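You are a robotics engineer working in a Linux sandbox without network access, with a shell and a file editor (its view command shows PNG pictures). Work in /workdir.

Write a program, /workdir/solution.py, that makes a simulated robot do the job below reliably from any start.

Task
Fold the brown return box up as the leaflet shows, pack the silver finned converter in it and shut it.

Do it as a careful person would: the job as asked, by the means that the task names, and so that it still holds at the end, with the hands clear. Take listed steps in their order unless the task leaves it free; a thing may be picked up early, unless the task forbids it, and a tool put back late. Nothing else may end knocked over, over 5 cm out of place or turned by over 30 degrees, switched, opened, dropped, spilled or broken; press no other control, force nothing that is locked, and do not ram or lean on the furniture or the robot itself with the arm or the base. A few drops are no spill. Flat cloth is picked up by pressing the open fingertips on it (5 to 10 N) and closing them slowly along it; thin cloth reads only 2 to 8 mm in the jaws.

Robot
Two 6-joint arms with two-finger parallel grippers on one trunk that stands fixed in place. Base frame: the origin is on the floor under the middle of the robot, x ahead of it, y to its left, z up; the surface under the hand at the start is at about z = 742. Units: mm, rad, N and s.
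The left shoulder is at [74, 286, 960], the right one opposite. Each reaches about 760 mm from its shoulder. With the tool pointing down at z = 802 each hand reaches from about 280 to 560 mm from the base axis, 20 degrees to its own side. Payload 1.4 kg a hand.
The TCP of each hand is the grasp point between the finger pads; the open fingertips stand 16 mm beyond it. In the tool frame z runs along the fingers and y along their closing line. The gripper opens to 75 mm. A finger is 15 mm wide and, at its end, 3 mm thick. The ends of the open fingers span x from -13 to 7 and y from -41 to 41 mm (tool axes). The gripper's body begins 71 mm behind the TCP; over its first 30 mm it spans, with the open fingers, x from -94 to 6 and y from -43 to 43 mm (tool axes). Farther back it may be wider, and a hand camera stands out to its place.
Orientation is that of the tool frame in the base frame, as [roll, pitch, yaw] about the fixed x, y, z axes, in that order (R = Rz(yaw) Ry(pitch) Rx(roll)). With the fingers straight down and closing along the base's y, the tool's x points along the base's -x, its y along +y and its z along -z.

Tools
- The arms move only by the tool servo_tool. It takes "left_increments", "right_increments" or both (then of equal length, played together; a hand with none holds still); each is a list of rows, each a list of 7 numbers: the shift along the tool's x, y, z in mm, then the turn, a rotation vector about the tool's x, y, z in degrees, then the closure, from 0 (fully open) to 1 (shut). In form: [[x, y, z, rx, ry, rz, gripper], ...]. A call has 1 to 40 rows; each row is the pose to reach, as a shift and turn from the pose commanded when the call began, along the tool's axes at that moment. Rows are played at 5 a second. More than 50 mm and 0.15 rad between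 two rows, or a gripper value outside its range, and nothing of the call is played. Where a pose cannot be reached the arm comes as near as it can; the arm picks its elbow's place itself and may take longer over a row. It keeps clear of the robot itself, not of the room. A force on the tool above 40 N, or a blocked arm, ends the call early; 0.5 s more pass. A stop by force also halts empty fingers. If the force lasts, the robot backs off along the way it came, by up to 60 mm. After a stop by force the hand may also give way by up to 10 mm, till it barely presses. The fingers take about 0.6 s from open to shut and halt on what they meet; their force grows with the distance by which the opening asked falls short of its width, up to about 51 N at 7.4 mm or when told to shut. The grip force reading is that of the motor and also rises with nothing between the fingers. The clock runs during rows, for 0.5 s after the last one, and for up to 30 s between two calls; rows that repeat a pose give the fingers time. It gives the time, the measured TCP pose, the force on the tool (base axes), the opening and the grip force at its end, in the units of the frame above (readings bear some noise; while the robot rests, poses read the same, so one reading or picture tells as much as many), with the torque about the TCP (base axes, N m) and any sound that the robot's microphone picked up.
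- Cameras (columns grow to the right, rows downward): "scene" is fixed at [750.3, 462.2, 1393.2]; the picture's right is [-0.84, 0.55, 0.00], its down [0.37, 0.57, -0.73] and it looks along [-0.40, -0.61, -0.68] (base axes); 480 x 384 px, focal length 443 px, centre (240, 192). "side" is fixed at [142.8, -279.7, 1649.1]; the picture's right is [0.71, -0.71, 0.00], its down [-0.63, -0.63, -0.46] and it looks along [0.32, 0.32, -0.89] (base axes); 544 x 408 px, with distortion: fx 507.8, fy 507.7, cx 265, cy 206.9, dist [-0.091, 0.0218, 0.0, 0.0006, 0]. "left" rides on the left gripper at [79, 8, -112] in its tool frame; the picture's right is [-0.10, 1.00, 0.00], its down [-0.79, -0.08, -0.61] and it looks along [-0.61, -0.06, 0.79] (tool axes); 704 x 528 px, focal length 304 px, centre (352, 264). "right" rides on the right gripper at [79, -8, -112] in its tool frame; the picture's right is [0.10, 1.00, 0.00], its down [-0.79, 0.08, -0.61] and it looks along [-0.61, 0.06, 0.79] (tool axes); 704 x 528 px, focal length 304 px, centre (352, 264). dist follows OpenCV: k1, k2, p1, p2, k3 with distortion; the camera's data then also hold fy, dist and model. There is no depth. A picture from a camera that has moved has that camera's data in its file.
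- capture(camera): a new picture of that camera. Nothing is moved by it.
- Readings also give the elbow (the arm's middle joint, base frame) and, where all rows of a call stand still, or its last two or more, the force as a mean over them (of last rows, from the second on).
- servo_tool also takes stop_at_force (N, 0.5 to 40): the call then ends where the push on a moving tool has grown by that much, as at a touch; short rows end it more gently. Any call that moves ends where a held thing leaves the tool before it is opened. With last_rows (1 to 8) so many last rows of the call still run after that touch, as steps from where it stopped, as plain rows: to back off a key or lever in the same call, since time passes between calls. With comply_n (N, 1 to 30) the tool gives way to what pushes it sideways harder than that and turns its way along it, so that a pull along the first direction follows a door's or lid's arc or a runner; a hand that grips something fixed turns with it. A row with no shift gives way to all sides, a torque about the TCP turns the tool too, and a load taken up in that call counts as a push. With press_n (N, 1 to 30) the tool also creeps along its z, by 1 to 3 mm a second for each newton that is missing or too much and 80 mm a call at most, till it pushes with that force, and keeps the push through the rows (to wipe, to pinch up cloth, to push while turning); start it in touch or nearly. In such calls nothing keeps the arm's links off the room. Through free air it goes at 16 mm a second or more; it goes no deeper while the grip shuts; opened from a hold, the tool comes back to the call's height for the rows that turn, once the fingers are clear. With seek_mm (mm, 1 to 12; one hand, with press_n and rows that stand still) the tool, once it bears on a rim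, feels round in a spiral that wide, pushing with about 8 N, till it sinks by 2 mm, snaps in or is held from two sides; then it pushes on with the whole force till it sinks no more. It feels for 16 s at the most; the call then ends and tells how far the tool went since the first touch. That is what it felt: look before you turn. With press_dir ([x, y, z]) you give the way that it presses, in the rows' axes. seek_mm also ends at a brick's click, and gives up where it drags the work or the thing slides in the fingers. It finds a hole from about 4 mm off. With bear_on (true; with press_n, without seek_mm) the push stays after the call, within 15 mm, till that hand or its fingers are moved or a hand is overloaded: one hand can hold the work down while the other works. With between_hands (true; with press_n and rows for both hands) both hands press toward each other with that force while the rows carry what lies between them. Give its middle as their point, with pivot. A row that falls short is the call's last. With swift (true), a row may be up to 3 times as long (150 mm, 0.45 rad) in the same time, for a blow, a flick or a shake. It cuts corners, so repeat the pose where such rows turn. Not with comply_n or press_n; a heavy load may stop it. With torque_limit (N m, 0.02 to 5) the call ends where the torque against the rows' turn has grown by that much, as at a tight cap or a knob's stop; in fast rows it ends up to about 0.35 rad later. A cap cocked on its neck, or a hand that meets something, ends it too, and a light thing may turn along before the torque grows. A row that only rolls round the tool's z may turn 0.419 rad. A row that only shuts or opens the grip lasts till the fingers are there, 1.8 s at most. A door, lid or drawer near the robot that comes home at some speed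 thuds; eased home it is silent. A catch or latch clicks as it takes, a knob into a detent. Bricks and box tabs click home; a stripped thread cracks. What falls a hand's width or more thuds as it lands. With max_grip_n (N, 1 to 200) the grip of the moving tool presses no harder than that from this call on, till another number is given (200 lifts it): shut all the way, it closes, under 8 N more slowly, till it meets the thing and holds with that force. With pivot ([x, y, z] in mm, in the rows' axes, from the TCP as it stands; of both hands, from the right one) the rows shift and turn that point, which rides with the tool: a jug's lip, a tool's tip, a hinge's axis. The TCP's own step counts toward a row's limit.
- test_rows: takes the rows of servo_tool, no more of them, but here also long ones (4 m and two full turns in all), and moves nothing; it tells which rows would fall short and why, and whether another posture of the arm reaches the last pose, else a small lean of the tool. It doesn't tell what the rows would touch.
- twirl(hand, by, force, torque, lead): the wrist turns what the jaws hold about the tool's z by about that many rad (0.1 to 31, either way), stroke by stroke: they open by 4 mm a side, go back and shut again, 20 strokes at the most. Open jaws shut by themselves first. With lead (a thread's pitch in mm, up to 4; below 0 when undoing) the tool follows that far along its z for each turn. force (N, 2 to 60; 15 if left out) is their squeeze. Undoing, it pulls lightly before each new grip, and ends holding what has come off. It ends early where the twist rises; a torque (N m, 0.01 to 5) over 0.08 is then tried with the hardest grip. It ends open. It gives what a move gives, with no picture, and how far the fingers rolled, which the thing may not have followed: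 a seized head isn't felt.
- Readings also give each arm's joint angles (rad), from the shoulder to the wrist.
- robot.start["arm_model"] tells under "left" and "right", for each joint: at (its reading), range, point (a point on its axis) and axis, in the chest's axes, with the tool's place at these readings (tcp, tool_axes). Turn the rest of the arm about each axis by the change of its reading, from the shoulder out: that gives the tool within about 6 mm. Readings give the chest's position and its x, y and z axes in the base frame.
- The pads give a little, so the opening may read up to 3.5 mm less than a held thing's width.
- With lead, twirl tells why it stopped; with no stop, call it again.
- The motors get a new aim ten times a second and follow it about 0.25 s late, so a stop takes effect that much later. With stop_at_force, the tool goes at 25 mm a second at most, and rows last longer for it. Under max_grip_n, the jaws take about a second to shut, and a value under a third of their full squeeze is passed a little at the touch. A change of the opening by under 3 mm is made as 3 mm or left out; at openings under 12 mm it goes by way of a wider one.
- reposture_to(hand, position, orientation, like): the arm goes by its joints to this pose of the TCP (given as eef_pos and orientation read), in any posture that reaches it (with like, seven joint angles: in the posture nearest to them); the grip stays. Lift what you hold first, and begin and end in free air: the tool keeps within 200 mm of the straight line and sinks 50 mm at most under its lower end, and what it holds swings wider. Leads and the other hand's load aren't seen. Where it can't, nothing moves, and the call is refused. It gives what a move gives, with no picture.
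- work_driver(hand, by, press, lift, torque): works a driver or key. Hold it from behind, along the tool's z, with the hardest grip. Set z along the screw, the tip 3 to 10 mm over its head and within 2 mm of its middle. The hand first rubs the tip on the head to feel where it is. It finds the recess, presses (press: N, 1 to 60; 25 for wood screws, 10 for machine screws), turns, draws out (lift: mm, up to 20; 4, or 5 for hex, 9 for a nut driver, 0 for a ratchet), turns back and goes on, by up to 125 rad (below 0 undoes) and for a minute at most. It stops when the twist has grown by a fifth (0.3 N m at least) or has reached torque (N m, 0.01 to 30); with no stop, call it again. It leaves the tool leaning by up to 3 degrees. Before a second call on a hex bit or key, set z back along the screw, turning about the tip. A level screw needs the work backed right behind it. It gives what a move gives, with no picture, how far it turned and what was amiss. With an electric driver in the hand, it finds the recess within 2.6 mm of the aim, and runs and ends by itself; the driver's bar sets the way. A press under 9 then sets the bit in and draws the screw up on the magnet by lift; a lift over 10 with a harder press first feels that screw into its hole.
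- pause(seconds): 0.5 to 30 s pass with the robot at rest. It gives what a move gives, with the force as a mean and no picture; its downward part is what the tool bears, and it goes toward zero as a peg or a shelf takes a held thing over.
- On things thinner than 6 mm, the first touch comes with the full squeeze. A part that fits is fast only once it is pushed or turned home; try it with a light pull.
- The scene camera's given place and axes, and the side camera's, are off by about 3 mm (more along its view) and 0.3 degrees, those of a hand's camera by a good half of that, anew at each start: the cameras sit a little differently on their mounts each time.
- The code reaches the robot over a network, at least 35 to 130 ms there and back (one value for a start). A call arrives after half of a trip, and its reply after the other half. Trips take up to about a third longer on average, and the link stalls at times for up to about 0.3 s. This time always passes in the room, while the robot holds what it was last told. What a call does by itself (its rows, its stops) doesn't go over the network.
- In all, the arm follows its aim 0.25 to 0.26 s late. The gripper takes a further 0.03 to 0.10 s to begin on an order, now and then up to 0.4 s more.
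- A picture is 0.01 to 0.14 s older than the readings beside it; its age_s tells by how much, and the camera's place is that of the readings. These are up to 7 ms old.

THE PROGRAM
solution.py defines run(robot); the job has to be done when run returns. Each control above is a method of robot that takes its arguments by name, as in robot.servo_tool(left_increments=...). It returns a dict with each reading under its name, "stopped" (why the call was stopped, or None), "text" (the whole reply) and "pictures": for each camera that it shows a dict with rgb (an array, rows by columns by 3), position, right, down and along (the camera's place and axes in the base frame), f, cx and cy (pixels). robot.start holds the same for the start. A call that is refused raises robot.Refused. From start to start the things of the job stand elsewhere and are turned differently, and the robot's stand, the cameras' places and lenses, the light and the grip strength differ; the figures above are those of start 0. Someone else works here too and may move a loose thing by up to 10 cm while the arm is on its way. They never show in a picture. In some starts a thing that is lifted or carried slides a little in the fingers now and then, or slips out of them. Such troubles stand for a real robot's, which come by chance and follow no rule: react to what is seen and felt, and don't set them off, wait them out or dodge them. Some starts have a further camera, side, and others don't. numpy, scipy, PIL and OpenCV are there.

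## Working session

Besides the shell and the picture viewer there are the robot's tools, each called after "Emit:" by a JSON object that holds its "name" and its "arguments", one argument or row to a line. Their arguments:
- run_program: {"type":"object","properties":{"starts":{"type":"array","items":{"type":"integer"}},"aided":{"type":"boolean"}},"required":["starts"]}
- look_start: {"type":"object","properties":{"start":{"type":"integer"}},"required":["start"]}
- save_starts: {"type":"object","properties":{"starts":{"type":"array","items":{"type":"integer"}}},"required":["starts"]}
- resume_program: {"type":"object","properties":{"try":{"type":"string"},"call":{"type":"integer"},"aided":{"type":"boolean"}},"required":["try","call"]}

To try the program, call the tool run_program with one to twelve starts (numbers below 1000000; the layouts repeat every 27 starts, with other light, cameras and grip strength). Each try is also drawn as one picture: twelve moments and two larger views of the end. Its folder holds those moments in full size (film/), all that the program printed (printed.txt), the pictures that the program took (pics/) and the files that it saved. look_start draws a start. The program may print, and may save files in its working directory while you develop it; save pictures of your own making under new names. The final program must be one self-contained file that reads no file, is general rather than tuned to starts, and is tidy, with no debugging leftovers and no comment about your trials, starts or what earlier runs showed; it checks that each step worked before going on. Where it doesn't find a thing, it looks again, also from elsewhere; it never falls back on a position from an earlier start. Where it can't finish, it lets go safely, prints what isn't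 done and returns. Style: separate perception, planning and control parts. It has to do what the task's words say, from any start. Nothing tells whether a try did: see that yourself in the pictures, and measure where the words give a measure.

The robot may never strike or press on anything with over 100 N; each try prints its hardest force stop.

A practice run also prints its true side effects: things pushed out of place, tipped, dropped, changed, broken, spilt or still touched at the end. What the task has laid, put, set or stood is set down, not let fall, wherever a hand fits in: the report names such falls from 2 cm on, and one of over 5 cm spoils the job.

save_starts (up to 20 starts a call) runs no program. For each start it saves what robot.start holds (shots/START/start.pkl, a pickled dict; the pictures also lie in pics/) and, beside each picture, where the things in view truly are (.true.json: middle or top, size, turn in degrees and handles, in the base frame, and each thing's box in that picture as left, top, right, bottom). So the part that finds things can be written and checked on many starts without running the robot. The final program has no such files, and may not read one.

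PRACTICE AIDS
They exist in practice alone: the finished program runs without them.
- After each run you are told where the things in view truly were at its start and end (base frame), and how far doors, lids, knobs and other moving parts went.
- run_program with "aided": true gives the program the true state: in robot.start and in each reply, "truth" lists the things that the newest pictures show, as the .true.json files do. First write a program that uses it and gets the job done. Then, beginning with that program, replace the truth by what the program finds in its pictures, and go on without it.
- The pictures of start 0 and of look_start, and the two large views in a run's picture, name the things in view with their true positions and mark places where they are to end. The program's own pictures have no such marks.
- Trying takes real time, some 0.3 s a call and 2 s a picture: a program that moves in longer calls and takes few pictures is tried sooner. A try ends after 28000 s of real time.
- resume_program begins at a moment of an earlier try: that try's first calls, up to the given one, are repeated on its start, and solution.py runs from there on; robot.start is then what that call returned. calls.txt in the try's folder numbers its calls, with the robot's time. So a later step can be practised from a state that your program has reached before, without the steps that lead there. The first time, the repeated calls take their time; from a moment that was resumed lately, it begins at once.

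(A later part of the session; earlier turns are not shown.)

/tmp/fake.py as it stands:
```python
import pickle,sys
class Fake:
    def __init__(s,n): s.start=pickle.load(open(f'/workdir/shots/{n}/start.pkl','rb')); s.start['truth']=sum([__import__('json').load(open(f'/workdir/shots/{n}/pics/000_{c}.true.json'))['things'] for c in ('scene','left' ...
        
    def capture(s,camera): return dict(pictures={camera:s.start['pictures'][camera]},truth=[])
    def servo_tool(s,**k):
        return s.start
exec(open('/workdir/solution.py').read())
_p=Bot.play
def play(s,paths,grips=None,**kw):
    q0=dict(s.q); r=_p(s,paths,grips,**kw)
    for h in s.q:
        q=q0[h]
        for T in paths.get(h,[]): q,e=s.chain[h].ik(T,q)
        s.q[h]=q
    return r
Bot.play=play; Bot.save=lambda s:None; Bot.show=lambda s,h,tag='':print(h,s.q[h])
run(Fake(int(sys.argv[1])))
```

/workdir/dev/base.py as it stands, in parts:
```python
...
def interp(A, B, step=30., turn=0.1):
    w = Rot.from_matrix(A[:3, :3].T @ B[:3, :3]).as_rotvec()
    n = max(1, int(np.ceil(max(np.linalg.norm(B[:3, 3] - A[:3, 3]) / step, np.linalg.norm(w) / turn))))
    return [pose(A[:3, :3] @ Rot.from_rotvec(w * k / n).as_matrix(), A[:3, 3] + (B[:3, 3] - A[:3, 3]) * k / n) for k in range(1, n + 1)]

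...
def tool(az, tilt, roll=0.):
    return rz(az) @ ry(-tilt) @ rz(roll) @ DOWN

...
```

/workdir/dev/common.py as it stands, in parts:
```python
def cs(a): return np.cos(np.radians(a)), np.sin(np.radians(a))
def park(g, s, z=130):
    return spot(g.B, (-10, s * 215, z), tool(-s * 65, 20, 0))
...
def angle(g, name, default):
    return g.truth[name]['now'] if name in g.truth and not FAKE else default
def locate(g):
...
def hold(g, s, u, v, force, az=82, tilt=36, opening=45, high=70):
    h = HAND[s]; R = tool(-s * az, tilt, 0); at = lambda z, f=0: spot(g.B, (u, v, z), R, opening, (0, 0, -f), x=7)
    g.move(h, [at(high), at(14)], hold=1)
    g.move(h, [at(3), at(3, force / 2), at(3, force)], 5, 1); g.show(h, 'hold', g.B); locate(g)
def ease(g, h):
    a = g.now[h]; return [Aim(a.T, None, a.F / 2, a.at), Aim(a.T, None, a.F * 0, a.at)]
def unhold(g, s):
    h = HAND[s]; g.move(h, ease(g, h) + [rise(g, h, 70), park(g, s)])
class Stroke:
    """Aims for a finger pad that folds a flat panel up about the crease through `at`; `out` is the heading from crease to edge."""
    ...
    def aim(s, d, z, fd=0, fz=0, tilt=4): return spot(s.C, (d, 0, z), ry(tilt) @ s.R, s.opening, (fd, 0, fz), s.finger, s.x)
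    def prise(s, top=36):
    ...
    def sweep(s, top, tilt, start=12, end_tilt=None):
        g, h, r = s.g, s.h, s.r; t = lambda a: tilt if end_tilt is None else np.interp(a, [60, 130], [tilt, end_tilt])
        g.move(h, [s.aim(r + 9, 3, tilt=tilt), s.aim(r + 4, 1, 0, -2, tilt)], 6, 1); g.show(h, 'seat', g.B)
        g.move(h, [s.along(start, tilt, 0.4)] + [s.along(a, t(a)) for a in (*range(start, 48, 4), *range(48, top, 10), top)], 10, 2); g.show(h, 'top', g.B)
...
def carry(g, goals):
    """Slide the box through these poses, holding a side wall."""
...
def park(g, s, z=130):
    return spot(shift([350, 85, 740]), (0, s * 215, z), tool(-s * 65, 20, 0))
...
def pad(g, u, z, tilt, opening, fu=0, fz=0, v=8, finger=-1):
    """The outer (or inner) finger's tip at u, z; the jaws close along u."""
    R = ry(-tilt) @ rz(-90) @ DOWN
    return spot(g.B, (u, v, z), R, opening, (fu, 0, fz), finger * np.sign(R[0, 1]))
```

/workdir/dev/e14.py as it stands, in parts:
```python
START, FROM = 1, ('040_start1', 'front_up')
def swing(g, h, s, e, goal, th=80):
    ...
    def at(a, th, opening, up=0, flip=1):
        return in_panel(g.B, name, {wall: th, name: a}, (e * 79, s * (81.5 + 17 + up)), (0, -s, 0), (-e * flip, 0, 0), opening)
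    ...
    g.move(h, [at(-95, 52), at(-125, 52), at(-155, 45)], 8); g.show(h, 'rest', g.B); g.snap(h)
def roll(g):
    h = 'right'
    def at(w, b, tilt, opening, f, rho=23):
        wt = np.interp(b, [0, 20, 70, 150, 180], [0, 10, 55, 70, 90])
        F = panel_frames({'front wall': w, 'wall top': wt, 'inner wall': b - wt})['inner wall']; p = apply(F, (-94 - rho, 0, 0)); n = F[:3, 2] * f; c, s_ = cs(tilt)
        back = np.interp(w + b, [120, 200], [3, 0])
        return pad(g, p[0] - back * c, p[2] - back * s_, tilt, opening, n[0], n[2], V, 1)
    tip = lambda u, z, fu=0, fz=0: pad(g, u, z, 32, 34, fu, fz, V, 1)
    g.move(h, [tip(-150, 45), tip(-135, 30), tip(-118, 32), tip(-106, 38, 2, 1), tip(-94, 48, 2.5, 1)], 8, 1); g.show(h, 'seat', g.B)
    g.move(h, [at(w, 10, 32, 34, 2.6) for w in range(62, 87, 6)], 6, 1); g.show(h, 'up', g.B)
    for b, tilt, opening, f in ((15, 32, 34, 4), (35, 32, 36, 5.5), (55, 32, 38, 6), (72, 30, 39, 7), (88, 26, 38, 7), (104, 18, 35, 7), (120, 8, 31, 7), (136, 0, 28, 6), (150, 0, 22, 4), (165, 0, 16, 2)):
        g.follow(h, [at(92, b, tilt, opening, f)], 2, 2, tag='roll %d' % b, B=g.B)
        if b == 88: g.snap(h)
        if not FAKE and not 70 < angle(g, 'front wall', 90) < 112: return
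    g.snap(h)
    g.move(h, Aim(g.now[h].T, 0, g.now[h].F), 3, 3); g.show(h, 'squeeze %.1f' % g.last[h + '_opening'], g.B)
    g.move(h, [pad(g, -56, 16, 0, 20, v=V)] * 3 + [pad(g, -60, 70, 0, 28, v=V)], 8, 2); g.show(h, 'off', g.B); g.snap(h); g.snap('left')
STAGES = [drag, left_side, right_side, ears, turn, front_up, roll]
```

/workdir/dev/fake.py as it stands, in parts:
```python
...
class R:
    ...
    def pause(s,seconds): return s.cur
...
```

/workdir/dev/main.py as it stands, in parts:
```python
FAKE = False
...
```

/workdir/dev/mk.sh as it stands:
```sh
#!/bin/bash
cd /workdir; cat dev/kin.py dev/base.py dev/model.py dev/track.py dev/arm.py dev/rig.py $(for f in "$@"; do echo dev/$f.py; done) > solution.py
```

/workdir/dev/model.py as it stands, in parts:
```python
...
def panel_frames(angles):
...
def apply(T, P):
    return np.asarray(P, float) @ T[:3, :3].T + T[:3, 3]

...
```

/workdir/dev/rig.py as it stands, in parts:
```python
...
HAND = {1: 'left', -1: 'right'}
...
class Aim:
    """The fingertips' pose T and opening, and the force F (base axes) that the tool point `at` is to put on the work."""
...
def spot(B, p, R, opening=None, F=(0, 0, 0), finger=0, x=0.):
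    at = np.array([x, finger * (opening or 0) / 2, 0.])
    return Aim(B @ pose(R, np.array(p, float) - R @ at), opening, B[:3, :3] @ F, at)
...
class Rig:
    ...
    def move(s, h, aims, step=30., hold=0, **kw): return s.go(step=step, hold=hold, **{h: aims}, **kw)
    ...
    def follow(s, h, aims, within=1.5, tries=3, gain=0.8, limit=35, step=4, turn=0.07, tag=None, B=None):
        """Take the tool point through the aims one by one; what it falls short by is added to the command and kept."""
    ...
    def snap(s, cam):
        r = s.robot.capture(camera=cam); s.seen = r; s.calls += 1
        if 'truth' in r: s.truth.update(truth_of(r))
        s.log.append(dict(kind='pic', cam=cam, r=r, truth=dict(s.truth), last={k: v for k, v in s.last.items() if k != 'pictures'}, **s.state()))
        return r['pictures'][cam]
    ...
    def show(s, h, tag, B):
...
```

Emit:
{"name": "resume_program", "arguments": {
  "try": "040_start1",
  "call": 79,
  "aided": true
}}

```text
start 1: the program ran to its end; ended at 253 s after 28 calls; force stops 0; side effects: pk box is still touched; pk box inner is still touched; picture: runs/041_start1/film.png
truly, at the start (base frame, mm): brown return box middle [386.0, 92.0, 741.0], turned -77.0 degrees; silver finned converter middle [328.0, -132.0, 752.0], turned 17.0 degrees; brown return box inside top [387.0, 93.0, 743.0], turned -77.0 degrees; brown return box left side middle [364.0, 191.0, 741.0], turned to 0.0 degrees (shut 90.0, open 0.0); brown return box left front ear middle [296.0, 175.0, 741.0], turned to -0.0 degrees (shut 90.0, open 0.0); brown return box right front ear middle [340.0, -21.0, 741.0], turned to -0.0 degrees (shut 90.0, open 0.0); brown return box left back ear middle [430.0, 205.0,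 741.0], turned to 0.0 degrees (shut 90.0, open 0.0); brown return box front wall middle [319.0, 77.0, 741.0], turned to -0.0 degrees (shut 90.0, open 0.0); brown return box wall top middle [297.0, 73.0, 741.0], turned to -0.0 degrees (shut 90.0, open 0.0); brown return box back wall middle [452.0, 107.0, 741.0], turned to 0.0 degrees (shut 90.0, open 0.0); brown return box inner wall middle [276.0, 68.0, 741.0], turned to 0.0 degrees (shut 90.0, open 0.0); brown return box right side middle [408.0, -6.0, 741.0], turned to 0.0 degrees (shut 90.0, open 0.0); brown return box left lid wing middle [497.0, 209.0, 741.0], turned to 0.0 degrees (shut 90.0, open 0.0); brown return box lid middle [514.0, 121.0, 741.0], turned to 0.0 degrees (shut 90.0, open 0.0); burnt fan middle [279.0, -280.0, 754.0], turned -96.0 degrees; tray middle [410.0, -260.0, 754.0], turned -90.0 degrees
truly, at the end (base frame, mm): brown return box middle [384.0, 62.0, 741.0], turned 1.0 degrees; silver finned converter middle [328.0, -129.0, 752.0], turned 20.0 degrees; brown return box inside top [384.0, 64.0, 743.0], turned 1.0 degrees; brown return box back wall middle [383.0, 131.0, 742.0], turned to 1.4 degrees (shut 90.0, open 0.0); brown return box inner wall middle [384.0, 18.0, 796.0], turned to 2.9 degrees (shut 90.0, open 0.0); brown return box wall top middle [385.0, 3.0, 780.0], turned to 61.2 degrees (shut 90.0, open 0.0); brown return box front wall middle [385.0, 7.0, 760.0], turned to 70.0 degrees (shut 90.0, open 0.0); brown return box left front ear middle [324.0, 14.0, 763.0], turned to 85.4 degrees (shut 90.0, open 0.0); brown return box lid middle [382.0, 194.0, 744.0], turned to 0.8 degrees (shut 90.0, open 0.0); brown return box left side middle [300.0, 62.0, 760.0], turned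 to 82.5 degrees (shut 90.0, open 0.0); brown return box left back ear middle [282.0, 120.0, 758.0], turned to -52.9 degrees (shut 90.0, open 0.0); brown return box right front ear middle [445.0, 16.0, 763.0], turned to 85.7 degrees (shut 90.0, open 0.0); brown return box right side middle [468.0, 63.0, 760.0], turned to 83.2 degrees (shut 90.0, open 0.0); brown return box left lid wing middle [292.0, 195.0, 744.0], turned to 0.4 degrees (shut 90.0, open 0.0); brown return box right lid wing middle [473.0, 197.0, 744.0], turned to 0.3 degrees (shut 90.0, open 0.0); brown return box lid flap middle [382.0, 252.0, 746.0], turned to 0.4 degrees (shut 90.0, open 0.0)
truly, parts that move: brown return box left side turns from 90 (shut) to 0 (open) degrees: 0 at the start, 0 to 89.6 on the way, 82.5 at the end; brown return box left front ear turns from 90 (shut) to 0 (open) degrees: -0 at the start, -1.3 to 158.2 on the way, 85.4 at the end; brown return box right front ear turns from 90 (shut) to 0 (open) degrees: -0 at the start, -0.2 to 159.3 on the way, 85.7 at the end; brown return box left back ear turns from 90 (shut) to 0 (open) degrees: 0 at the start, -130 to 1.3 on the way, -52.9 at the end; brown return box front wall turns from 90 (shut) to 0 (open) degrees: -0 at the start, -0 to 93.3 on the way, 70 at the end; brown return box wall top turns from 90 (shut) to 0 (open) degrees: -0 at the start, -0 to 88.1 on the way, 61.2 at the end; brown return box back wall turns from 90 (shut) to 0 (open) degrees: 0 at the start, -7.1 to 3.9 on the way, 1.4 at the end; brown return box inner wall turns from 90 (shut) to 0 (open) degrees: 0 at the start, 0 to 15 on the way, 2.9 at the end
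seat r -87.7 12.8 51.6 F 0.6 -0.1 0.8 |ls=82 rs=83 lfe=84 rfe=85 lbe=-52 rbe=-63 fw=54 bw=1 wt=2 iw=2| 384 62 91 0
up r -53.3 12.3 69.1 F 2.8 -0.1 -1.0 |lfe=88 rfe=88 fw=83 wt=4 iw=3| 
roll 15 k1 o33 r -42.4 12.5 68.9 F 3.3 -0.1 -1.3 |lfe=91 rfe=90 fw=91 wt=7 iw=5| 
roll 35 k1 o35 r -39.2 11.7 58.4 F 5.5 0.3 -3.1 |lfe=110 rfe=114 fw=93 wt=13 iw=9| 
roll 55 k1 o38 r -30.6 11.5 53.8 F 6.2 0.7 -4.8 |lfe=119 rfe=126 wt=38 iw=10| 
roll 72 k1 o38 r -19.8 13.4 47.3 F 3.8 0.8 -4.7 |lfe=114 rfe=119 wt=68 iw=8| 384 63 91 0
roll 88 k1 o38 r -20.4 13.6 45.5 F 2.5 0.4 -6.6 |lfe=113 rfe=115 wt=70| 
roll 104 k1 o35 r -21.0 13.0 44.9 F 2.2 0.1 -10.0 |rfe=113 wt=71 iw=10| 
roll 120 k1 o32 r -21.9 12.8 43.9 F 1.1 -0.1 -15.2 |ls=84 rs=84 iw=14| 
roll 136 k1 o29 r -22.7 12.3 43.2 F -0.4 -0.4 -20.0 |ls=86 rs=86 wt=76 iw=15| 
roll 150 k1 o24 r -23.5 11.5 40.8 F -0.4 -0.7 -18.8 |ls=89 rs=89 lfe=115 rfe=115 wt=81 iw=13| 
roll 165 k1 o18 r -29.1 11.3 41.3 F 0.7 -1.0 -19.6 |wt=84 iw=9| 
squeeze 0.0 r -38.1 11.1 41.9 F 0.1 -1.0 -19.6 |fw=91 wt=88 iw=1| 
off r -64.3 13.9 66.5 F 0.4 -0.1 1.8 |ls=82 rs=83 lfe=85 rfe=86 fw=70 wt=61 iw=3| 384 62 91 0
== roll call 107 t=253
```

```bash
cd /workdir
python3 - <<'E'
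s=open('/workdir/dev/e14.py').read()
a=s.index("def roll(g):"); b=s.index("STAGES = [")
s=s[:a]+'''def on_chain(g, w, b, tilt, opening, f, rho=25, pull=0):
    wt = np.interp(b, [0, 20, 70, 150, 180], [0, 10, 58, 72, 90])
    F = panel_frames({'front wall': w, 'wall top': wt, 'inner wall': b - wt})['inner wall']; p = apply(F, (-94 - rho, 0, 0)); n = F[:3, 2] * f + F[:3, 0] * pull; c, s_ = cs(tilt)
    back = np.interp(w + b, [120, 200], [3, 0])
    return pad(g, p[0] - back * c, p[2] - back * s_, tilt, opening, n[0], n[2], V, 1)
def bend(g):
    h = 'right'; at = lambda *a, **k: on_chain(g, *a, **k)
    tip = lambda u, z, fu=0, fz=0: pad(g, u, z, 32, 34, fu, fz, V, 1)
    g.move(h, [tip(-150, 45), tip(-135, 30), tip(-118, 32), tip(-106, 38, 2, 1), tip(-94, 48, 2.5, 1)], 8, 1); g.show(h, 'seat', g.B)
    g.move(h, [at(w, 10, 32, 34, 2.6) for w in range(62, 87, 6)], 6, 1); g.show(h, 'up', g.B)
    for b, tilt, opening, f in ((15, 32, 34, 4), (35, 32, 36, 5.5), (55, 32, 38, 6), (72, 30, 39, 7), (85, 30, 39, 8)):
        g.follow(h, [at(92, b, tilt, opening, f)], 2, 2, tag='roll %d' % b, B=g.B)
    g.bias[h] *= 0
    g.move(h, [at(90, 60, 32, 40, 2), at(75, 45, 32, 40, 0), tip(-60, 68), tip(-95, 66)], 8, 1); g.show(h, 'rest', g.B); g.snap(h)
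def roll(g):
    h = 'right'; at = lambda *a, **k: on_chain(g, *a, rho=28, **k)
    g.move(h, [at(w, b, 32, 42, f) for w, b, f in ((40, 40, 0), (46, 44, 0), (58, 52, 1), (70, 60, 2))], 6, 1); g.show(h, 'up', g.B)
    for w, b, tilt, opening, f in ((80, 68, 32, 42, 3), (85, 76, 32, 42, 4), (87, 90, 28, 42, 7), (88, 104, 20, 40, 8), (88, 120, 10, 36, 8), (88, 136, 0, 31, 7), (89, 150, 0, 25, 4), (90, 165, 0, 18, 2)):
        g.follow(h, [at(w, b, tilt, opening, f)], 2, 2, tag='roll %d' % b, B=g.B)
        if b == 104: g.snap(h)
        if not FAKE and not 70 < angle(g, 'front wall', 90) < 112: return
    g.snap(h)
    g.move(h, Aim(g.now[h].T, 0, g.now[h].F), 3, 3); g.show(h, 'squeeze %.1f' % g.last[h + '_opening'], g.B)
    g.move(h, [pad(g, -56, 16, 0, 20, v=V)] * 3 + [pad(g, -60, 70, 0, 28, v=V)], 8, 2); g.show(h, 'off', g.B); g.snap(h); g.snap('left')
'''+s[b:].replace('roll]','bend, roll]')
open('/workdir/dev/e14.py','w').write(s)
E
dev/mk.sh cal common e14 main; python3 dev/fake.py 1 2>&1 | grep -E '!!|==|Error' | tail -4
```

```text
== turn call 69 t=189
== front_up call 79 t=214
== bend call 93 t=235
== roll call 116 t=259
```

Emit:
{"name": "resume_program", "arguments": {
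  "try": "040_start1",
  "call": 79,
  "aided": true
}}

```text
start 1: the program ran to its end; ended at 263 s after 33 calls; force stops 0; side effects: pk box is still touched; picture: runs/042_start1/film.png
truly, at the start (base frame, mm): brown return box middle [386.0, 92.0, 741.0], turned -77.0 degrees; silver finned converter middle [328.0, -132.0, 752.0], turned 17.0 degrees; brown return box inside top [387.0, 93.0, 743.0], turned -77.0 degrees; brown return box left side middle [364.0, 191.0, 741.0], turned to 0.0 degrees (shut 90.0, open 0.0); brown return box left front ear middle [296.0, 175.0, 741.0], turned to -0.0 degrees (shut 90.0, open 0.0); brown return box right front ear middle [340.0, -21.0, 741.0], turned to -0.0 degrees (shut 90.0, open 0.0); brown return box left back ear middle [430.0, 205.0, 741.0], turned to 0.0 degrees (shut 90.0, open 0.0); brown return box front wall middle [319.0, 77.0, 741.0], turned to -0.0 degrees (shut 90.0, open 0.0); brown return box wall top middle [297.0, 73.0, 741.0], turned to -0.0 degrees (shut 90.0, open 0.0); brown return box back wall middle [452.0, 107.0, 741.0], turned to 0.0 degrees (shut 90.0, open 0.0); brown return box inner wall middle [276.0, 68.0, 741.0], turned to 0.0 degrees (shut 90.0, open 0.0); brown return box right side middle [408.0, -6.0, 741.0], turned to 0.0 degrees (shut 90.0, open 0.0); brown return box left lid wing middle [497.0, 209.0, 741.0], turned to 0.0 degrees (shut 90.0, open 0.0); brown return box lid middle [514.0, 121.0, 741.0], turned to 0.0 degrees (shut 90.0, open 0.0); burnt fan middle [279.0, -280.0, 754.0], turned -96.0 degrees; tray middle [410.0, -260.0, 754.0], turned -90.0 degrees
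truly, at the end (base frame, mm): brown return box middle [384.0, 63.0, 741.0], turned 1.0 degrees; silver finned converter middle [328.0, -130.0, 752.0], turned 19.0 degrees; brown return box inside top [384.0, 64.0, 743.0], turned 1.0 degrees; brown return box back wall middle [383.0, 131.0, 742.0], turned to 1.7 degrees (shut 90.0, open 0.0); brown return box inner wall middle [385.0, 8.0, 790.0], turned to 31.6 degrees (shut 90.0, open 0.0); brown return box wall top middle [385.0, -8.0, 775.0], turned to 56.7 degrees (shut 90.0, open 0.0); brown return box front wall middle [385.0, 2.0, 757.0], turned to 53.3 degrees (shut 90.0, open 0.0); brown return box left front ear middle [324.0, 14.0, 763.0], turned to 84.2 degrees (shut 90.0, open 0.0); brown return box lid middle [383.0, 194.0, 744.0], turned to 0.5 degrees (shut 90.0, open 0.0); brown return box left side middle [300.0, 62.0, 760.0], turned to 82.5 degrees (shut 90.0, open 0.0); brown return box left back ear middle [282.0, 120.0, 758.0], turned to -53.0 degrees (shut 90.0, open 0.0); brown return box right front ear middle [445.0, 15.0, 763.0], turned to 84.7 degrees (shut 90.0, open 0.0); brown return box right side middle [468.0, 64.0, 760.0], turned to 83.2 degrees (shut 90.0, open 0.0); brown return box left lid wing middle [292.0, 195.0, 744.0], turned to 0.4 degrees (shut 90.0, open 0.0); brown return box right lid wing middle [473.0, 197.0, 744.0], turned to 0.3 degrees (shut 90.0, open 0.0); brown return box lid flap middle [382.0, 252.0, 746.0], turned to 0.4 degrees (shut 90.0, open 0.0)
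truly, parts that move: brown return box left side turns from 90 (shut) to 0 (open) degrees: 0 at the start, 0 to 90.7 on the way, 82.5 at the end; brown return box left front ear turns from 90 (shut) to 0 (open) degrees: -0 at the start, -0 to 118.5 on the way, 84.2 at the end; brown return box right front ear turns from 90 (shut) to 0 (open) degrees: -0 at the start, -0 to 124.5 on the way, 84.7 at the end; brown return box left back ear turns from 90 (shut) to 0 (open) degrees: 0 at the start, -53 to 0 on the way, -53 at the end; brown return box front wall turns from 90 (shut) to 0 (open) degrees: -0 at the start, -0 to 93.2 on the way, 53.3 at the end; brown return box wall top turns from 90 (shut) to 0 (open) degrees: -0 at the start, -0 to 98.7 on the way, 56.7 at the end; brown return box back wall turns from 90 (shut) to 0 (open) degrees: 0 at the start, 0 to 1.7 on the way, 1.7 at the end; brown return box inner wall turns from 90 (shut) to 0 (open) degrees: 0 at the start, 0 to 61.5 on the way, 31.6 at the end
seat r -88.1 12.4 51.7 F 0.6 0.0 0.3 |ls=82 rs=83 lfe=84 rfe=85 lbe=-52 rbe=-63 fw=54 bw=1 wt=2 iw=2| 384 62 91 0
up r -53.6 12.6 70.6 F 2.2 0.2 -0.4 |lfe=88 rfe=88 fw=83 wt=4 iw=3| 
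roll 15 k1 o33 r -41.2 12.5 70.6 F 2.9 -0.0 -0.7 |lfe=91 rfe=90 fw=91 wt=8 iw=6| 
roll 35 k1 o35 r -39.4 11.7 59.5 F 5.5 0.2 -3.0 |lfe=107 rfe=109 fw=92 wt=12 iw=9| 
roll 55 k1 o38 r -29.4 11.8 53.5 F 6.6 0.4 -5.0 |lfe=118 rfe=124 fw=93 wt=41 iw=11| 
roll 72 k1 o38 r -17.0 12.5 47.7 F 4.2 0.8 -4.3 |lfe=113 rfe=118 wt=68 iw=8| 384 63 91 0
roll 85 k0 o39 r -16.8 12.4 46.8 F 3.1 0.8 -6.1 |lfe=110 rfe=114 wt=69 iw=10| 
rest r -93.5 10.1 64.8 F -0.6 0.2 0.8 |lfe=84 rfe=85 fw=53 wt=35 iw=2| 
== bend call 92 t=240
up r -45.6 12.6 64.9 F 1.7 0.0 -1.7 |lfe=87 rfe=87 fw=76 wt=39| 384 62 91 0
roll 68 k1 o42 r -28.0 12.8 59.0 F 1.9 -0.2 -3.1 |lfe=89 rfe=89 fw=87 wt=50 iw=4| 
roll 76 k0 o42 r -22.4 12.6 54.2 F 1.7 0.0 -4.3 |lfe=96 rfe=95 fw=90 wt=56 iw=6| 
roll 90 k0 o43 r -18.7 12.3 45.1 F 0.5 0.1 -6.9 |ls=85 rs=85 lfe=100 rfe=99 wt=71 iw=12| 
roll 104 k1 o40 r -18.5 11.4 40.5 F 0.4 -0.2 -11.2 |ls=87 rs=87 lfe=101 rfe=101 fw=91 wt=80 iw=14| 
roll 120 k1 o37 r -24.1 12.2 27.3 F -1.9 0.2 -8.9 |ls=91 rs=91 lfe=93 rfe=93 fw=90 wt=98 iw=30| 
roll 136 k0 o30 r -23.6 11.7 23.0 F -3.4 0.2 -5.9 |lfe=91 rfe=91 iw=36| 
roll 150 k1 o25 r -25.3 11.5 22.5 F -1.8 0.2 -5.3 |lfe=90 rfe=90 iw=39| 
roll 165 k1 o18 r -31.3 11.2 21.3 F -0.0 0.1 -7.8 |iw=54| 
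squeeze 17.1 r -40.0 11.6 21.6 F -0.4 -0.1 -8.1 |lfe=91 rfe=91 wt=93 iw=62| 
off r -62.4 14.1 64.2 F 0.0 -0.2 2.6 |ls=82 rs=83 lfe=84 rfe=85 fw=53 wt=57 iw=32| 384 63 91 0
== roll call 112 t=263
```

```bash
cd /workdir
python3 - <<'E'
s=open('/workdir/dev/e14.py').read()
s=s.replace("('040_start1', 'front_up')","('042_start1', 'bend')")
s=s.replace(", (88, 136, 0, 31, 7), (89, 150, 0, 25, 4), (90, 165, 0, 18, 2)):","):")
s=s.replace("""    g.snap(h)
    g.move(h, Aim(g.now[h].T, 0, g.now[h].F), 3, 3);""","""    for z, o, fz in ((18, 30, -7), (11, 27, -6), (6, 25, -4)):
        g.follow(h, [pad(g, -51.5, z, 0, o, 0, fz, V)], 2, 2, tag='down', B=g.B)
    g.snap(h); g.bias[h] *= 0
    for o in (20, 14): g.move(h, pad(g, -51, 6, 0, o, 0, -2, V), 3, 2); g.show(h, 'squeeze %.1f' % g.last[h + '_opening'], g.B)
    g.move(h, pad(g, -46, 6, 0, 0, 0, -2, V), 3, 3);""")
open('/workdir/dev/e14.py','w').write(s)
E
dev/mk.sh cal common e14 main; python3 dev/fake.py 1 2>&1 | grep -E '!!|==|Error' | tail -4
```

```text
== turn call 69 t=189
== front_up call 79 t=214
== bend call 93 t=235
== roll call 118 t=262
```

Emit:
{"name": "resume_program", "arguments": {
  "try": "042_start1",
  "call": 92,
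  "aided": true
}}

```text
start 1: the program ran to its end; ended at 269 s after 25 calls; force stops 0; side effects: pk box is still touched; picture: runs/043_start1/film.png
truly, at the start (base frame, mm): brown return box middle [386.0, 92.0, 741.0], turned -77.0 degrees; silver finned converter middle [328.0, -132.0, 752.0], turned 17.0 degrees; brown return box inside top [387.0, 93.0, 743.0], turned -77.0 degrees; brown return box left side middle [364.0, 191.0, 741.0], turned to 0.0 degrees (shut 90.0, open 0.0); brown return box left front ear middle [296.0, 175.0, 741.0], turned to -0.0 degrees (shut 90.0, open 0.0); brown return box right front ear middle [340.0, -21.0, 741.0], turned to -0.0 degrees (shut 90.0, open 0.0); brown return box left back ear middle [430.0, 205.0, 741.0], turned to 0.0 degrees (shut 90.0, open 0.0); brown return box front wall middle [319.0, 77.0, 741.0], turned to -0.0 degrees (shut 90.0, open 0.0); brown return box wall top middle [297.0, 73.0, 741.0], turned to -0.0 degrees (shut 90.0, open 0.0); brown return box back wall middle [452.0, 107.0, 741.0], turned to 0.0 degrees (shut 90.0, open 0.0); brown return box inner wall middle [276.0, 68.0, 741.0], turned to 0.0 degrees (shut 90.0, open 0.0); brown return box right side middle [408.0, -6.0, 741.0], turned to 0.0 degrees (shut 90.0, open 0.0); brown return box left lid wing middle [497.0, 209.0, 741.0], turned to 0.0 degrees (shut 90.0, open 0.0); brown return box lid middle [514.0, 121.0, 741.0], turned to 0.0 degrees (shut 90.0, open 0.0); burnt fan middle [279.0, -280.0, 754.0], turned -96.0 degrees; tray middle [410.0, -260.0, 754.0], turned -90.0 degrees
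truly, at the end (base frame, mm): brown return box middle [382.0, 53.0, 743.0], turned 0.0 degrees; silver finned converter middle [328.0, -130.0, 752.0], turned 19.0 degrees; brown return box inside top [382.0, 54.0, 745.0], turned 0.0 degrees; brown return box back wall middle [382.0, 121.0, 745.0], turned to 0.0 degrees (shut 90.0, open 0.0); brown return box inner wall middle [382.0, 0.0, 784.0], turned to 56.1 degrees (shut 90.0, open 0.0); brown return box wall top middle [383.0, -19.0, 775.0], turned to 53.8 degrees (shut 90.0, open 0.0); brown return box front wall middle [383.0, -8.0, 757.0], turned to 53.3 degrees (shut 90.0, open 0.0); brown return box left front ear middle [320.0, 3.0, 765.0], turned to 83.8 degrees (shut 90.0, open 0.0); brown return box lid middle [381.0, 184.0, 747.0], turned to 0.7 degrees (shut 90.0, open 0.0); brown return box left back ear middle [279.0, 110.0, 759.0], turned to -53.6 degrees (shut 90.0, open 0.0); brown return box left side middle [296.0, 52.0, 761.0], turned to 77.8 degrees (shut 90.0, open 0.0); brown return box right front ear middle [445.0, 4.0, 765.0], turned to 83.8 degrees (shut 90.0, open 0.0); brown return box right side middle [468.0, 53.0, 762.0], turned to 78.0 degrees (shut 90.0, open 0.0); brown return box left lid wing middle [291.0, 185.0, 747.0], turned to 0.4 degrees (shut 90.0, open 0.0); brown return box right lid wing middle [471.0, 187.0, 747.0], turned to 0.3 degrees (shut 90.0, open 0.0); brown return box lid flap middle [380.0, 242.0, 749.0], turned to 0.5 degrees (shut 90.0, open 0.0)
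truly, parts that move: brown return box left side turns from 90 (shut) to 0 (open) degrees: 0 at the start, 0 to 90.8 on the way, 77.8 at the end; brown return box left front ear turns from 90 (shut) to 0 (open) degrees: -0 at the start, -0 to 118.5 on the way, 83.8 at the end; brown return box right front ear turns from 90 (shut) to 0 (open) degrees: -0 at the start, -0 to 124.5 on the way, 83.8 at the end; brown return box left back ear turns from 90 (shut) to 0 (open) degrees: 0 at the start, -53.6 to 0 on the way, -53.6 at the end; brown return box front wall turns from 90 (shut) to 0 (open) degrees: -0 at the start, -0 to 93.2 on the way, 53.3 at the end; brown return box wall top turns from 90 (shut) to 0 (open) degrees: -0 at the start, -0 to 98.6 on the way, 53.8 at the end; brown return box back wall turns from 90 (shut) to 0 (open) degrees: 0 at the start, 0 to 2.8 on the way, 0 at the end; brown return box inner wall turns from 90 (shut) to 0 (open) degrees: 0 at the start, 0 to 109.3 on the way, 56.1 at the end
up r -45.4 12.8 64.9 F 1.7 0.0 -1.6 |ls=82 rs=83 lfe=87 rfe=87 lbe=-53 rbe=-63 fw=76 bw=1 wt=39 iw=2| 384 62 91 0
roll 68 k0 o42 r -29.6 12.6 60.6 F 2.0 -0.1 -3.0 |lfe=89 rfe=89 fw=86 wt=47 iw=3| 
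roll 76 k0 o43 r -22.9 12.6 53.9 F 1.9 -0.2 -4.5 |lfe=95 rfe=95 fw=90 wt=57 iw=6| 
roll 90 k0 o43 r -18.6 12.2 45.4 F 0.1 0.1 -6.5 |ls=84 rs=85 lfe=100 rfe=99 fw=91 wt=70 iw=12| 
roll 104 k1 o40 r -17.6 12.3 40.2 F -0.1 -0.1 -10.6 |ls=87 rs=87 lfe=101 rfe=101 wt=80 iw=14| 
roll 120 k1 o37 r -24.4 12.6 20.7 F -2.6 0.3 -8.1 |ls=91 rs=91 lfe=94 rfe=94 wt=99 iw=40| 
down k1 o29 r -49.6 14.0 5.8 F -0.3 -0.2 0.2 |lfe=90 rfe=90 fw=90 iw=50| 
  slipped
down k1 o26 r -50.7 13.0 9.0 F -0.2 -0.3 2.0 |lfe=89 rfe=89 fw=88 bw=2 wt=97 iw=55 l=2| 384 62 91 2
  slipped
down k1 o24 r -51.2 11.7 9.7 F 0.1 -0.3 1.0 |iw=60| 384 62 91 3
squeeze 21.3 r -48.9 12.1 5.9 F -0.3 -0.2 -2.4 |ls=89 rs=89 bw=1 wt=90 iw=70| 384 62 91 0
  slipped
squeeze 14.3 r -49.8 11.3 4.4 F -0.5 -0.0 -0.9 |ls=87 rs=87 wt=73 iw=99| 385 63 91 0
squeeze 8.4 r -43.8 11.7 3.8 F -0.6 -0.1 -1.0 |fw=90 wt=71 iw=109| 385 64 90 0
off r -60.8 13.2 65.2 F 0.1 -0.3 0.9 |ls=78 rs=78 lfe=84 rfe=84 fw=53 bw=0 wt=54 iw=56 l=1| 382 53 90 1
== roll call 117 t=269
```

```bash
cd /workdir
python3 - <<'E'
s=open('/workdir/dev/e14.py').read()
a=s.index("    for z, o, fz in ((18, 30, -7)"); b=s.index("STAGES = [")
s=s[:a]+'''    g.bias[h] *= 0
    g.move(h, [pad(g, -51.5, 8, 0, 29, 0, -5, V)], 4, 1); g.show(h, 'down', g.B)
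    g.move(h, [pad(g, -51, 7, 0, 20, 0, -2, V), pad(g, -51, 9, 0, 14, 0, 1, V)], 1, 1); g.show(h, 'squeeze %.1f' % g.last[h + '_opening'], g.B)
def click(g):
    h = 'right'
    def at(z, fz, tilt=0): return pad(g, -45.5, z, tilt, 0, 0, fz, V)
    for n in (8, 16):
        g.move(h, at(12, 4), 2, 5, options=dict(max_grip_n=n)); g.show(h, 'grip %d %.1f' % (n, g.last[h + '_opening']), g.B)
        g.move(h, at(5, -n), 2, 2); g.show(h, 'push %.1f' % g.last[h + '_opening'], g.B)
    g.move(h, at(8, 0), 2, 2, options=dict(max_grip_n=8)); g.show(h, 'grip %.1f' % g.last[h + '_opening'], g.B); g.snap(h)
    A = lambda u, z, f=0: spot(g.B, (u, 60, z), tool(180, 38, 180), 0, (0, 0, -f))
    g.move('left', ease(g, 'left') + [pad(g, 50, 60, -44, 0, 0, 0, 30, 0), A(20, 80), A(-45, 60), A(-45, 47)], 15, 1); g.show('left', 'over', g.B); g.snap('left')
    for f in (4, 10, 16, 24):
        g.move('left', A(-45, 42, f), 2, 1); g.show('left', 'press', g.B)
    g.move('left', ease(g, 'left') + [A(-45, 60), A(20, 80)]); g.show('left', 'off', g.B)
    g.move(h, [pad(g, -56, 10, 0, 20, v=V)] * 3 + [pad(g, -60, 70, 0, 28, v=V)], 8, 2, options=dict(max_grip_n=200)); g.show(h, 'off', g.B); g.snap(h); g.snap('left')
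'''+s[b:].replace('roll]','roll, click]')
open('/workdir/dev/e14.py','w').write(s)
E
dev/mk.sh cal common e14 main; python3 dev/fake.py 1 2>&1 | grep -E '!!|==|Error' | tail -8
```

```text
== right_side call 30 t=69
== ears call 56 t=162
   !! call 62 {'hands': 14}
== turn call 69 t=189
== front_up call 79 t=214
== bend call 93 t=235
== roll call 107 t=254
RuntimeError: unreachable left row 24 of 28 err 2.6 q [0.42 0.45 2.33 0.12 0.99 2.05] p [326.5  38.  804. ]
```

```bash
cd /workdir; sed -i 's/tool(180, 38, 180), 0/tool(190, 40, 155), 0/' dev/e14.py; dev/mk.sh cal common e14 main; python3 dev/fake.py 1 2>&1 | grep -E '!!|==|Error' | tail -4; sed -i 's/tool(190, 40, 155), 0/tool(180, 42, -140), 0/' dev/e14.py; dev/mk.sh cal common e14 main; python3 dev/fake.py 1 2>&1 | grep -E '!!|==|Error' | tail -8
```

```text
   !! call 118 {'hands': 6}
   !! call 119 {'hands': 6}
   !! call 120 {'hands': 6}
== click call 123 t=278
== right_side call 30 t=69
== ears call 56 t=162
   !! call 62 {'hands': 14}
== turn call 69 t=189
== front_up call 79 t=214
== bend call 93 t=235
== roll call 107 t=254
RuntimeError: unreachable left row 22 of 33 err 26.1 q [0.21 0.38 2.42 0.21 0.88 2.05] p [331.24  94.74 816.84]
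```

```bash
cd /workdir; sed -i 's/tool(180, 42, -140), 0/tool(190, 46, 155), 0/' dev/e14.py; dev/mk.sh cal common e14 main; python3 dev/fake.py 1 2>&1 | grep -E '!!|==|Error' | tail -9
```

```text
== bend call 93 t=235
== roll call 107 t=254
   !! call 114 {'hands': 9}
   !! call 116 {'hands': 8}
   !! call 117 {'hands': 9}
   !! call 118 {'hands': 9}
   !! call 119 {'hands': 9}
   !! call 120 {'hands': 9}
== click call 123 t=279
```

Emit:
{"name": "resume_program", "arguments": {
  "try": "042_start1",
  "call": 92,
  "aided": true
}}

```text
start 1: the program ran to its end; ended at 283 s after 28 calls; force stops 0; side effects: none; picture: runs/044_start1/film.png
truly, at the start (base frame, mm): brown return box middle [386.0, 92.0, 741.0], turned -77.0 degrees; silver finned converter middle [328.0, -132.0, 752.0], turned 17.0 degrees; brown return box inside top [387.0, 93.0, 743.0], turned -77.0 degrees; brown return box left side middle [364.0, 191.0, 741.0], turned to 0.0 degrees (shut 90.0, open 0.0); brown return box left front ear middle [296.0, 175.0, 741.0], turned to -0.0 degrees (shut 90.0, open 0.0); brown return box right front ear middle [340.0, -21.0, 741.0], turned to -0.0 degrees (shut 90.0, open 0.0); brown return box left back ear middle [430.0, 205.0, 741.0], turned to 0.0 degrees (shut 90.0, open 0.0); brown return box front wall middle [319.0, 77.0, 741.0], turned to -0.0 degrees (shut 90.0, open 0.0); brown return box wall top middle [297.0, 73.0, 741.0], turned to -0.0 degrees (shut 90.0, open 0.0); brown return box back wall middle [452.0, 107.0, 741.0], turned to 0.0 degrees (shut 90.0, open 0.0); brown return box inner wall middle [276.0, 68.0, 741.0], turned to 0.0 degrees (shut 90.0, open 0.0); brown return box right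 side middle [408.0, -6.0, 741.0], turned to 0.0 degrees (shut 90.0, open 0.0); brown return box left lid wing middle [497.0, 209.0, 741.0], turned to 0.0 degrees (shut 90.0, open 0.0); brown return box lid middle [514.0, 121.0, 741.0], turned to 0.0 degrees (shut 90.0, open 0.0); burnt fan middle [279.0, -280.0, 754.0], turned -96.0 degrees; tray middle [410.0, -260.0, 754.0], turned -90.0 degrees
truly, at the end (base frame, mm): brown return box middle [385.0, 60.0, 742.0], turned 1.0 degrees; silver finned converter middle [328.0, -130.0, 752.0], turned 19.0 degrees; brown return box inside top [385.0, 62.0, 743.0], turned 1.0 degrees; brown return box wall top middle [385.0, 14.0, 780.0], turned to 81.1 degrees (shut 90.0, open 0.0); brown return box inner wall middle [385.0, 18.0, 762.0], turned to 97.7 degrees (shut 90.0, open 0.0); brown return box front wall middle [385.0, 11.0, 761.0], turned to 89.3 degrees (shut 90.0, open 0.0); brown return box left front ear middle [327.0, 14.0, 761.0], turned to 89.5 degrees (shut 90.0, open 0.0); brown return box left side middle [303.0, 59.0, 761.0], turned to 88.3 degrees (shut 90.0, open 0.0); brown return box left back ear middle [285.0, 118.0, 760.0], turned to -52.9 degrees (shut 90.0, open 0.0); brown return box right front ear middle [444.0, 15.0, 761.0], turned to 89.5 degrees (shut 90.0, open 0.0); brown return box back wall middle [384.0, 128.0, 742.0], turned to 0.7 degrees (shut 90.0, open 0.0); brown return box right side middle [467.0, 61.0, 761.0], turned to 88.3 degrees (shut 90.0, open 0.0); brown return box left lid wing middle [293.0, 193.0, 744.0], turned to 0.4 degrees (shut 90.0, open 0.0); brown return box lid middle [383.0, 191.0, 744.0], turned to 1.0 degrees (shut 90.0, open 0.0); brown return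 box right back ear middle [486.0, 117.0, 760.0], turned to -63.1 degrees (shut 90.0, open 0.0); brown return box lid flap middle [383.0, 250.0, 746.0], turned to 0.4 degrees (shut 90.0, open 0.0)
truly, parts that move: brown return box left side turns from 90 (shut) to 0 (open) degrees: 0 at the start, 0 to 90.1 on the way, 88.3 at the end; brown return box left front ear turns from 90 (shut) to 0 (open) degrees: -0 at the start, -0 to 101.2 on the way, 89.5 at the end; brown return box right front ear turns from 90 (shut) to 0 (open) degrees: -0 at the start, -0 to 100.8 on the way, 89.5 at the end; brown return box left back ear turns from 90 (shut) to 0 (open) degrees: 0 at the start, -52.9 to 0 on the way, -52.9 at the end; brown return box front wall turns from 90 (shut) to 0 (open) degrees: -0 at the start, -0 to 91.2 on the way, 89.3 at the end; brown return box wall top turns from 90 (shut) to 0 (open) degrees: -0 at the start, -0 to 98.1 on the way, 81.1 at the end; brown return box back wall turns from 90 (shut) to 0 (open) degrees: 0 at the start, 0 to 2.6 on the way, 0.7 at the end; brown return box inner wall turns from 90 (shut) to 0 (open) degrees: 0 at the start, 0 to 109.7 on the way, 97.7 at the end
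up r -45.4 12.5 64.8 F 1.7 0.0 -1.7 |ls=82 rs=83 lfe=87 rfe=87 lbe=-53 rbe=-63 fw=76 bw=1 wt=39 iw=2| 384 62 91 0
roll 68 k1 o42 r -29.3 12.4 59.4 F 2.3 -0.2 -3.5 |lfe=89 rfe=89 fw=86 wt=49 iw=4| 
roll 76 k0 o42 r -22.1 12.7 54.3 F 1.6 -0.0 -4.3 |lfe=96 rfe=96 fw=91 wt=56 iw=6| 
roll 90 k0 o43 r -18.6 12.2 45.3 F 0.2 0.2 -6.8 |ls=85 rs=85 lfe=100 rfe=99 wt=71 iw=12| 
roll 104 k1 o40 r -19.4 10.6 40.2 F 0.1 -0.0 -10.7 |ls=87 rs=87 lfe=101 rfe=101 wt=80 iw=14| 
roll 120 k1 o37 r -25.7 12.3 18.9 F -2.0 0.3 -7.9 |ls=90 rs=90 lfe=90 rfe=90 fw=88 wt=98 iw=46| 
down r -48.9 13.2 2.4 F -1.0 -0.5 -2.9 |wt=97 iw=50| 
squeeze 15.1 r -49.0 12.9 4.0 F -0.6 -0.4 2.2 |ls=87 rs=87 wt=73 iw=97| 
== roll call 104 t=257
grip 8 14.8 r -42.3 13.0 6.3 F -0.9 -0.4 5.7 |bw=3| 384 62 91 1
push 14.8 r -42.1 11.7 4.6 F -0.7 -0.1 -7.3 || 384 62 91 0
grip 16 9.0 r -45.2 12.7 4.7 F -0.5 -0.1 6.5 |fw=90 wt=70 iw=110| 384 62 91 1
push 9.0 r -44.7 11.9 4.4 F -0.3 0.0 -14.9 |bw=2 wt=77 iw=104| 384 62 91 0
grip 9.2 r -44.9 12.3 4.8 F -0.3 -0.1 1.2 || 384 62 91 1
over l -43.5 59.6 48.4 F -2.6 -0.8 -1.7 |iw=103| 384 61 91 0
press l -41.7 59.6 40.1 F -2.1 -0.4 -4.2 |bw=0 wt=78| 385 61 91 1
press l -41.3 58.4 39.7 F -2.1 -0.1 -10.4 || 385 60 91 1
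  NOTE heard: click, click
press l -40.8 59.0 39.3 F -2.1 -0.0 -16.1 |wt=81 iw=100| 
press l -38.8 61.5 35.5 F -2.0 0.4 -24.1 || 
off l 20.2 58.4 78.1 F 1.1 0.8 0.7 |wt=82 iw=99| 
off r -60.5 13.2 64.1 F 0.1 -0.1 1.9 |iw=98 l=1| 385 60 91 0
== click call 120 t=283
```

```bash
cd /workdir
python3 - <<'E'
s=open('/workdir/dev/e14.py').read()
s=s.replace("('042_start1', 'bend')","('044_start1', 'roll')")
a=s.index("def click(g):"); b=s.index("STAGES = [")
s=s[:a]+'''def click(g):
    h = 'right'
    def at(z, fz=0, o=0): return pad(g, -45.7, z, 0, o, 0, fz, V, 0)
    for n in (16, 24, 34, 50):
        g.move(h, [at(8, 3, 15), at(19, 3, 15)], 3, 1, options=dict(max_grip_n=200)); g.show(h, 'lift %.1f' % g.last[h + '_opening'], g.B)
        g.move(h, at(18), 2, 5, options=dict(max_grip_n=n)); g.show(h, 'grip %d %.1f' % (n, g.last[h + '_opening']), g.B)
        g.move(h, [at(17, -0.5 * n), at(14, -min(n, 28)), at(6, -min(n, 28))], 2, 2); g.show(h, 'push %.1f' % g.last[h + '_opening'], g.B)
        if 'click' in g.last['text']: break
    g.move(h, [at(10, 0, 20)] * 3 + [at(70, 0, 28)], 8, 2, options=dict(max_grip_n=200)); g.show(h, 'off', g.B); g.snap(h)
'''+s[b:]
open('/workdir/dev/e14.py','w').write(s)
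E
dev/mk.sh cal common e14 main; python3 dev/fake.py 1 2>&1 | grep -E '!!|==|Error' | tail -3
```

```text
== bend call 93 t=235
== roll call 107 t=254
== click call 121 t=282
```

Emit:
{"name": "resume_program", "arguments": {
  "try": "044_start1",
  "call": 104,
  "aided": true
}}

```text
start 1: the program ran to its end; ended at 267 s after 5 calls; force stops 0; side effects: pk box is still touched; picture: runs/045_start1/film.png
truly, at the start (base frame, mm): brown return box middle [386.0, 92.0, 741.0], turned -77.0 degrees; silver finned converter middle [328.0, -132.0, 752.0], turned 17.0 degrees; brown return box inside top [387.0, 93.0, 743.0], turned -77.0 degrees; brown return box left side middle [364.0, 191.0, 741.0], turned to 0.0 degrees (shut 90.0, open 0.0); brown return box left front ear middle [296.0, 175.0, 741.0], turned to -0.0 degrees (shut 90.0, open 0.0); brown return box right front ear middle [340.0, -21.0, 741.0], turned to -0.0 degrees (shut 90.0, open 0.0); brown return box left back ear middle [430.0, 205.0, 741.0], turned to 0.0 degrees (shut 90.0, open 0.0); brown return box front wall middle [319.0, 77.0, 741.0], turned to -0.0 degrees (shut 90.0, open 0.0); brown return box wall top middle [297.0, 73.0, 741.0], turned to -0.0 degrees (shut 90.0, open 0.0); brown return box back wall middle [452.0, 107.0, 741.0], turned to 0.0 degrees (shut 90.0, open 0.0); brown return box inner wall middle [276.0, 68.0, 741.0], turned to 0.0 degrees (shut 90.0, open 0.0); brown return box right side middle [408.0, -6.0, 741.0], turned to 0.0 degrees (shut 90.0, open 0.0); brown return box left lid wing middle [497.0, 209.0, 741.0], turned to 0.0 degrees (shut 90.0, open 0.0); brown return box lid middle [514.0, 121.0, 741.0], turned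 to 0.0 degrees (shut 90.0, open 0.0); burnt fan middle [279.0, -280.0, 754.0], turned -96.0 degrees; tray middle [410.0, -260.0, 754.0], turned -90.0 degrees
truly, at the end (base frame, mm): brown return box middle [384.0, 62.0, 741.0], turned 1.0 degrees; silver finned converter middle [328.0, -130.0, 752.0], turned 19.0 degrees; brown return box inside top [384.0, 64.0, 743.0], turned 1.0 degrees; brown return box back wall middle [383.0, 130.0, 742.0], turned to 1.6 degrees (shut 90.0, open 0.0); brown return box wall top middle [385.0, 16.0, 780.0], turned to 82.3 degrees (shut 90.0, open 0.0); brown return box inner wall middle [385.0, 20.0, 762.0], turned to 96.6 degrees (shut 90.0, open 0.0); brown return box front wall middle [385.0, 13.0, 761.0], turned to 89.2 degrees (shut 90.0, open 0.0); brown return box left front ear middle [326.0, 16.0, 761.0], turned to 89.5 degrees (shut 90.0, open 0.0); brown return box left side middle [302.0, 61.0, 761.0], turned to 88.3 degrees (shut 90.0, open 0.0); brown return box lid middle [383.0, 193.0, 744.0], turned to 0.7 degrees (shut 90.0, open 0.0); brown return box left back ear middle [284.0, 120.0, 760.0], turned to -52.9 degrees (shut 90.0, open 0.0); brown return box right front ear middle [443.0, 17.0, 761.0], turned to 89.5 degrees (shut 90.0, open 0.0); brown return box right side middle [466.0, 63.0, 761.0], turned to 88.3 degrees (shut 90.0, open 0.0); brown return box left lid wing middle [292.0, 195.0, 744.0], turned to 0.4 degrees (shut 90.0, open 0.0); brown return box right lid wing middle [473.0, 197.0, 744.0], turned to 0.3 degrees (shut 90.0, open 0.0); brown return box lid flap middle [382.0, 252.0, 746.0], turned to 0.4 degrees (shut 90.0, open 0.0)
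truly, parts that move: brown return box left side turns from 90 (shut) to 0 (open) degrees: 0 at the start, 0 to 90.1 on the way, 88.3 at the end; brown return box left front ear turns from 90 (shut) to 0 (open) degrees: -0 at the start, -0 to 101.2 on the way, 89.5 at the end; brown return box right front ear turns from 90 (shut) to 0 (open) degrees: -0 at the start, -0 to 100.8 on the way, 89.5 at the end; brown return box left back ear turns from 90 (shut) to 0 (open) degrees: 0 at the start, -52.9 to 0 on the way, -52.9 at the end; brown return box front wall turns from 90 (shut) to 0 (open) degrees: -0 at the start, -0 to 91.2 on the way, 89.2 at the end; brown return box wall top turns from 90 (shut) to 0 (open) degrees: -0 at the start, -0 to 98.1 on the way, 82.3 at the end; brown return box back wall turns from 90 (shut) to 0 (open) degrees: 0 at the start, 0 to 1.7 on the way, 1.6 at the end; brown return box inner wall turns from 90 (shut) to 0 (open) degrees: 0 at the start, 0 to 108.6 on the way, 96.6 at the end
lift 13.2 r -43.3 12.7 13.5 F -0.6 -0.3 4.2 |ls=87 rs=87 lfe=90 rfe=90 lbe=-53 rbe=-63 fw=89 bw=2 wt=72 iw=100| 384 62 91 0
grip 16 9.8 r -44.7 11.9 13.8 F -0.5 -0.0 1.7 |wt=70 iw=109| 
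  NOTE heard: click, click
push 8.7 r -44.3 11.2 4.3 F -0.1 0.0 -15.8 |ls=88 rs=88 wt=83 iw=98| 
off r -48.1 13.1 65.0 F 0.2 -0.0 1.7 |iw=97| 
== click call 109 t=267
```

```bash
cd /workdir
python3 - <<'E'
s=open('/workdir/dev/e14.py').read()
s=s.replace("('044_start1', 'roll')","('040_start1', 'ears')")
a=s.index("STAGES = [")
s=s[:a]+'''def wing(g, s):
    k = Stroke(g, HAND[s], (138, s * 77), s * 90, 30, 3.3, 0)
    k.prise(); k.sweep(140, 30); h = HAND[s]
    g.move(h, [k.aim(-20, 12, -2, -4, 30), k.aim(-21, 6, -1, -8, 30), k.aim(-21, 6, 0, -14, 30)], 3, 2); g.show(h, 'flat', g.B)
    g.move(h, [k.aim(-20, 10, 0, 0, 30), k.aim(-14, 18, tilt=30), k.aim(0, 24, tilt=30), k.aim(14, 35, tilt=30), k.aim(18, 75, tilt=30)], 12); g.show(h, 'off', g.B)
def wings(g):
    carry(g, [(350, 75, 2), (340, 62, 0), (332, 52, 0)]); g.pause(0.5); locate(g)
    for s in (1, -1):
        hold(g, -s, 138, -s * 38, 20); wing(g, s); g.move(HAND[s], park(g, s)); unhold(g, -s)
    g.snap('left'); g.snap('right')
STAGES = [drag, left_side, right_side, ears, wings]
'''
open('/workdir/dev/e15.py','w').write(s)
E
dev/mk.sh cal common e15 main; python3 dev/fake.py 1 2>&1 | grep -E '!!|==|Error' | tail -8
```

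```text
== drag call 8 t=14
== left_side call 20 t=45
== right_side call 30 t=69
== ears call 56 t=162
== wings call 90 t=242
```

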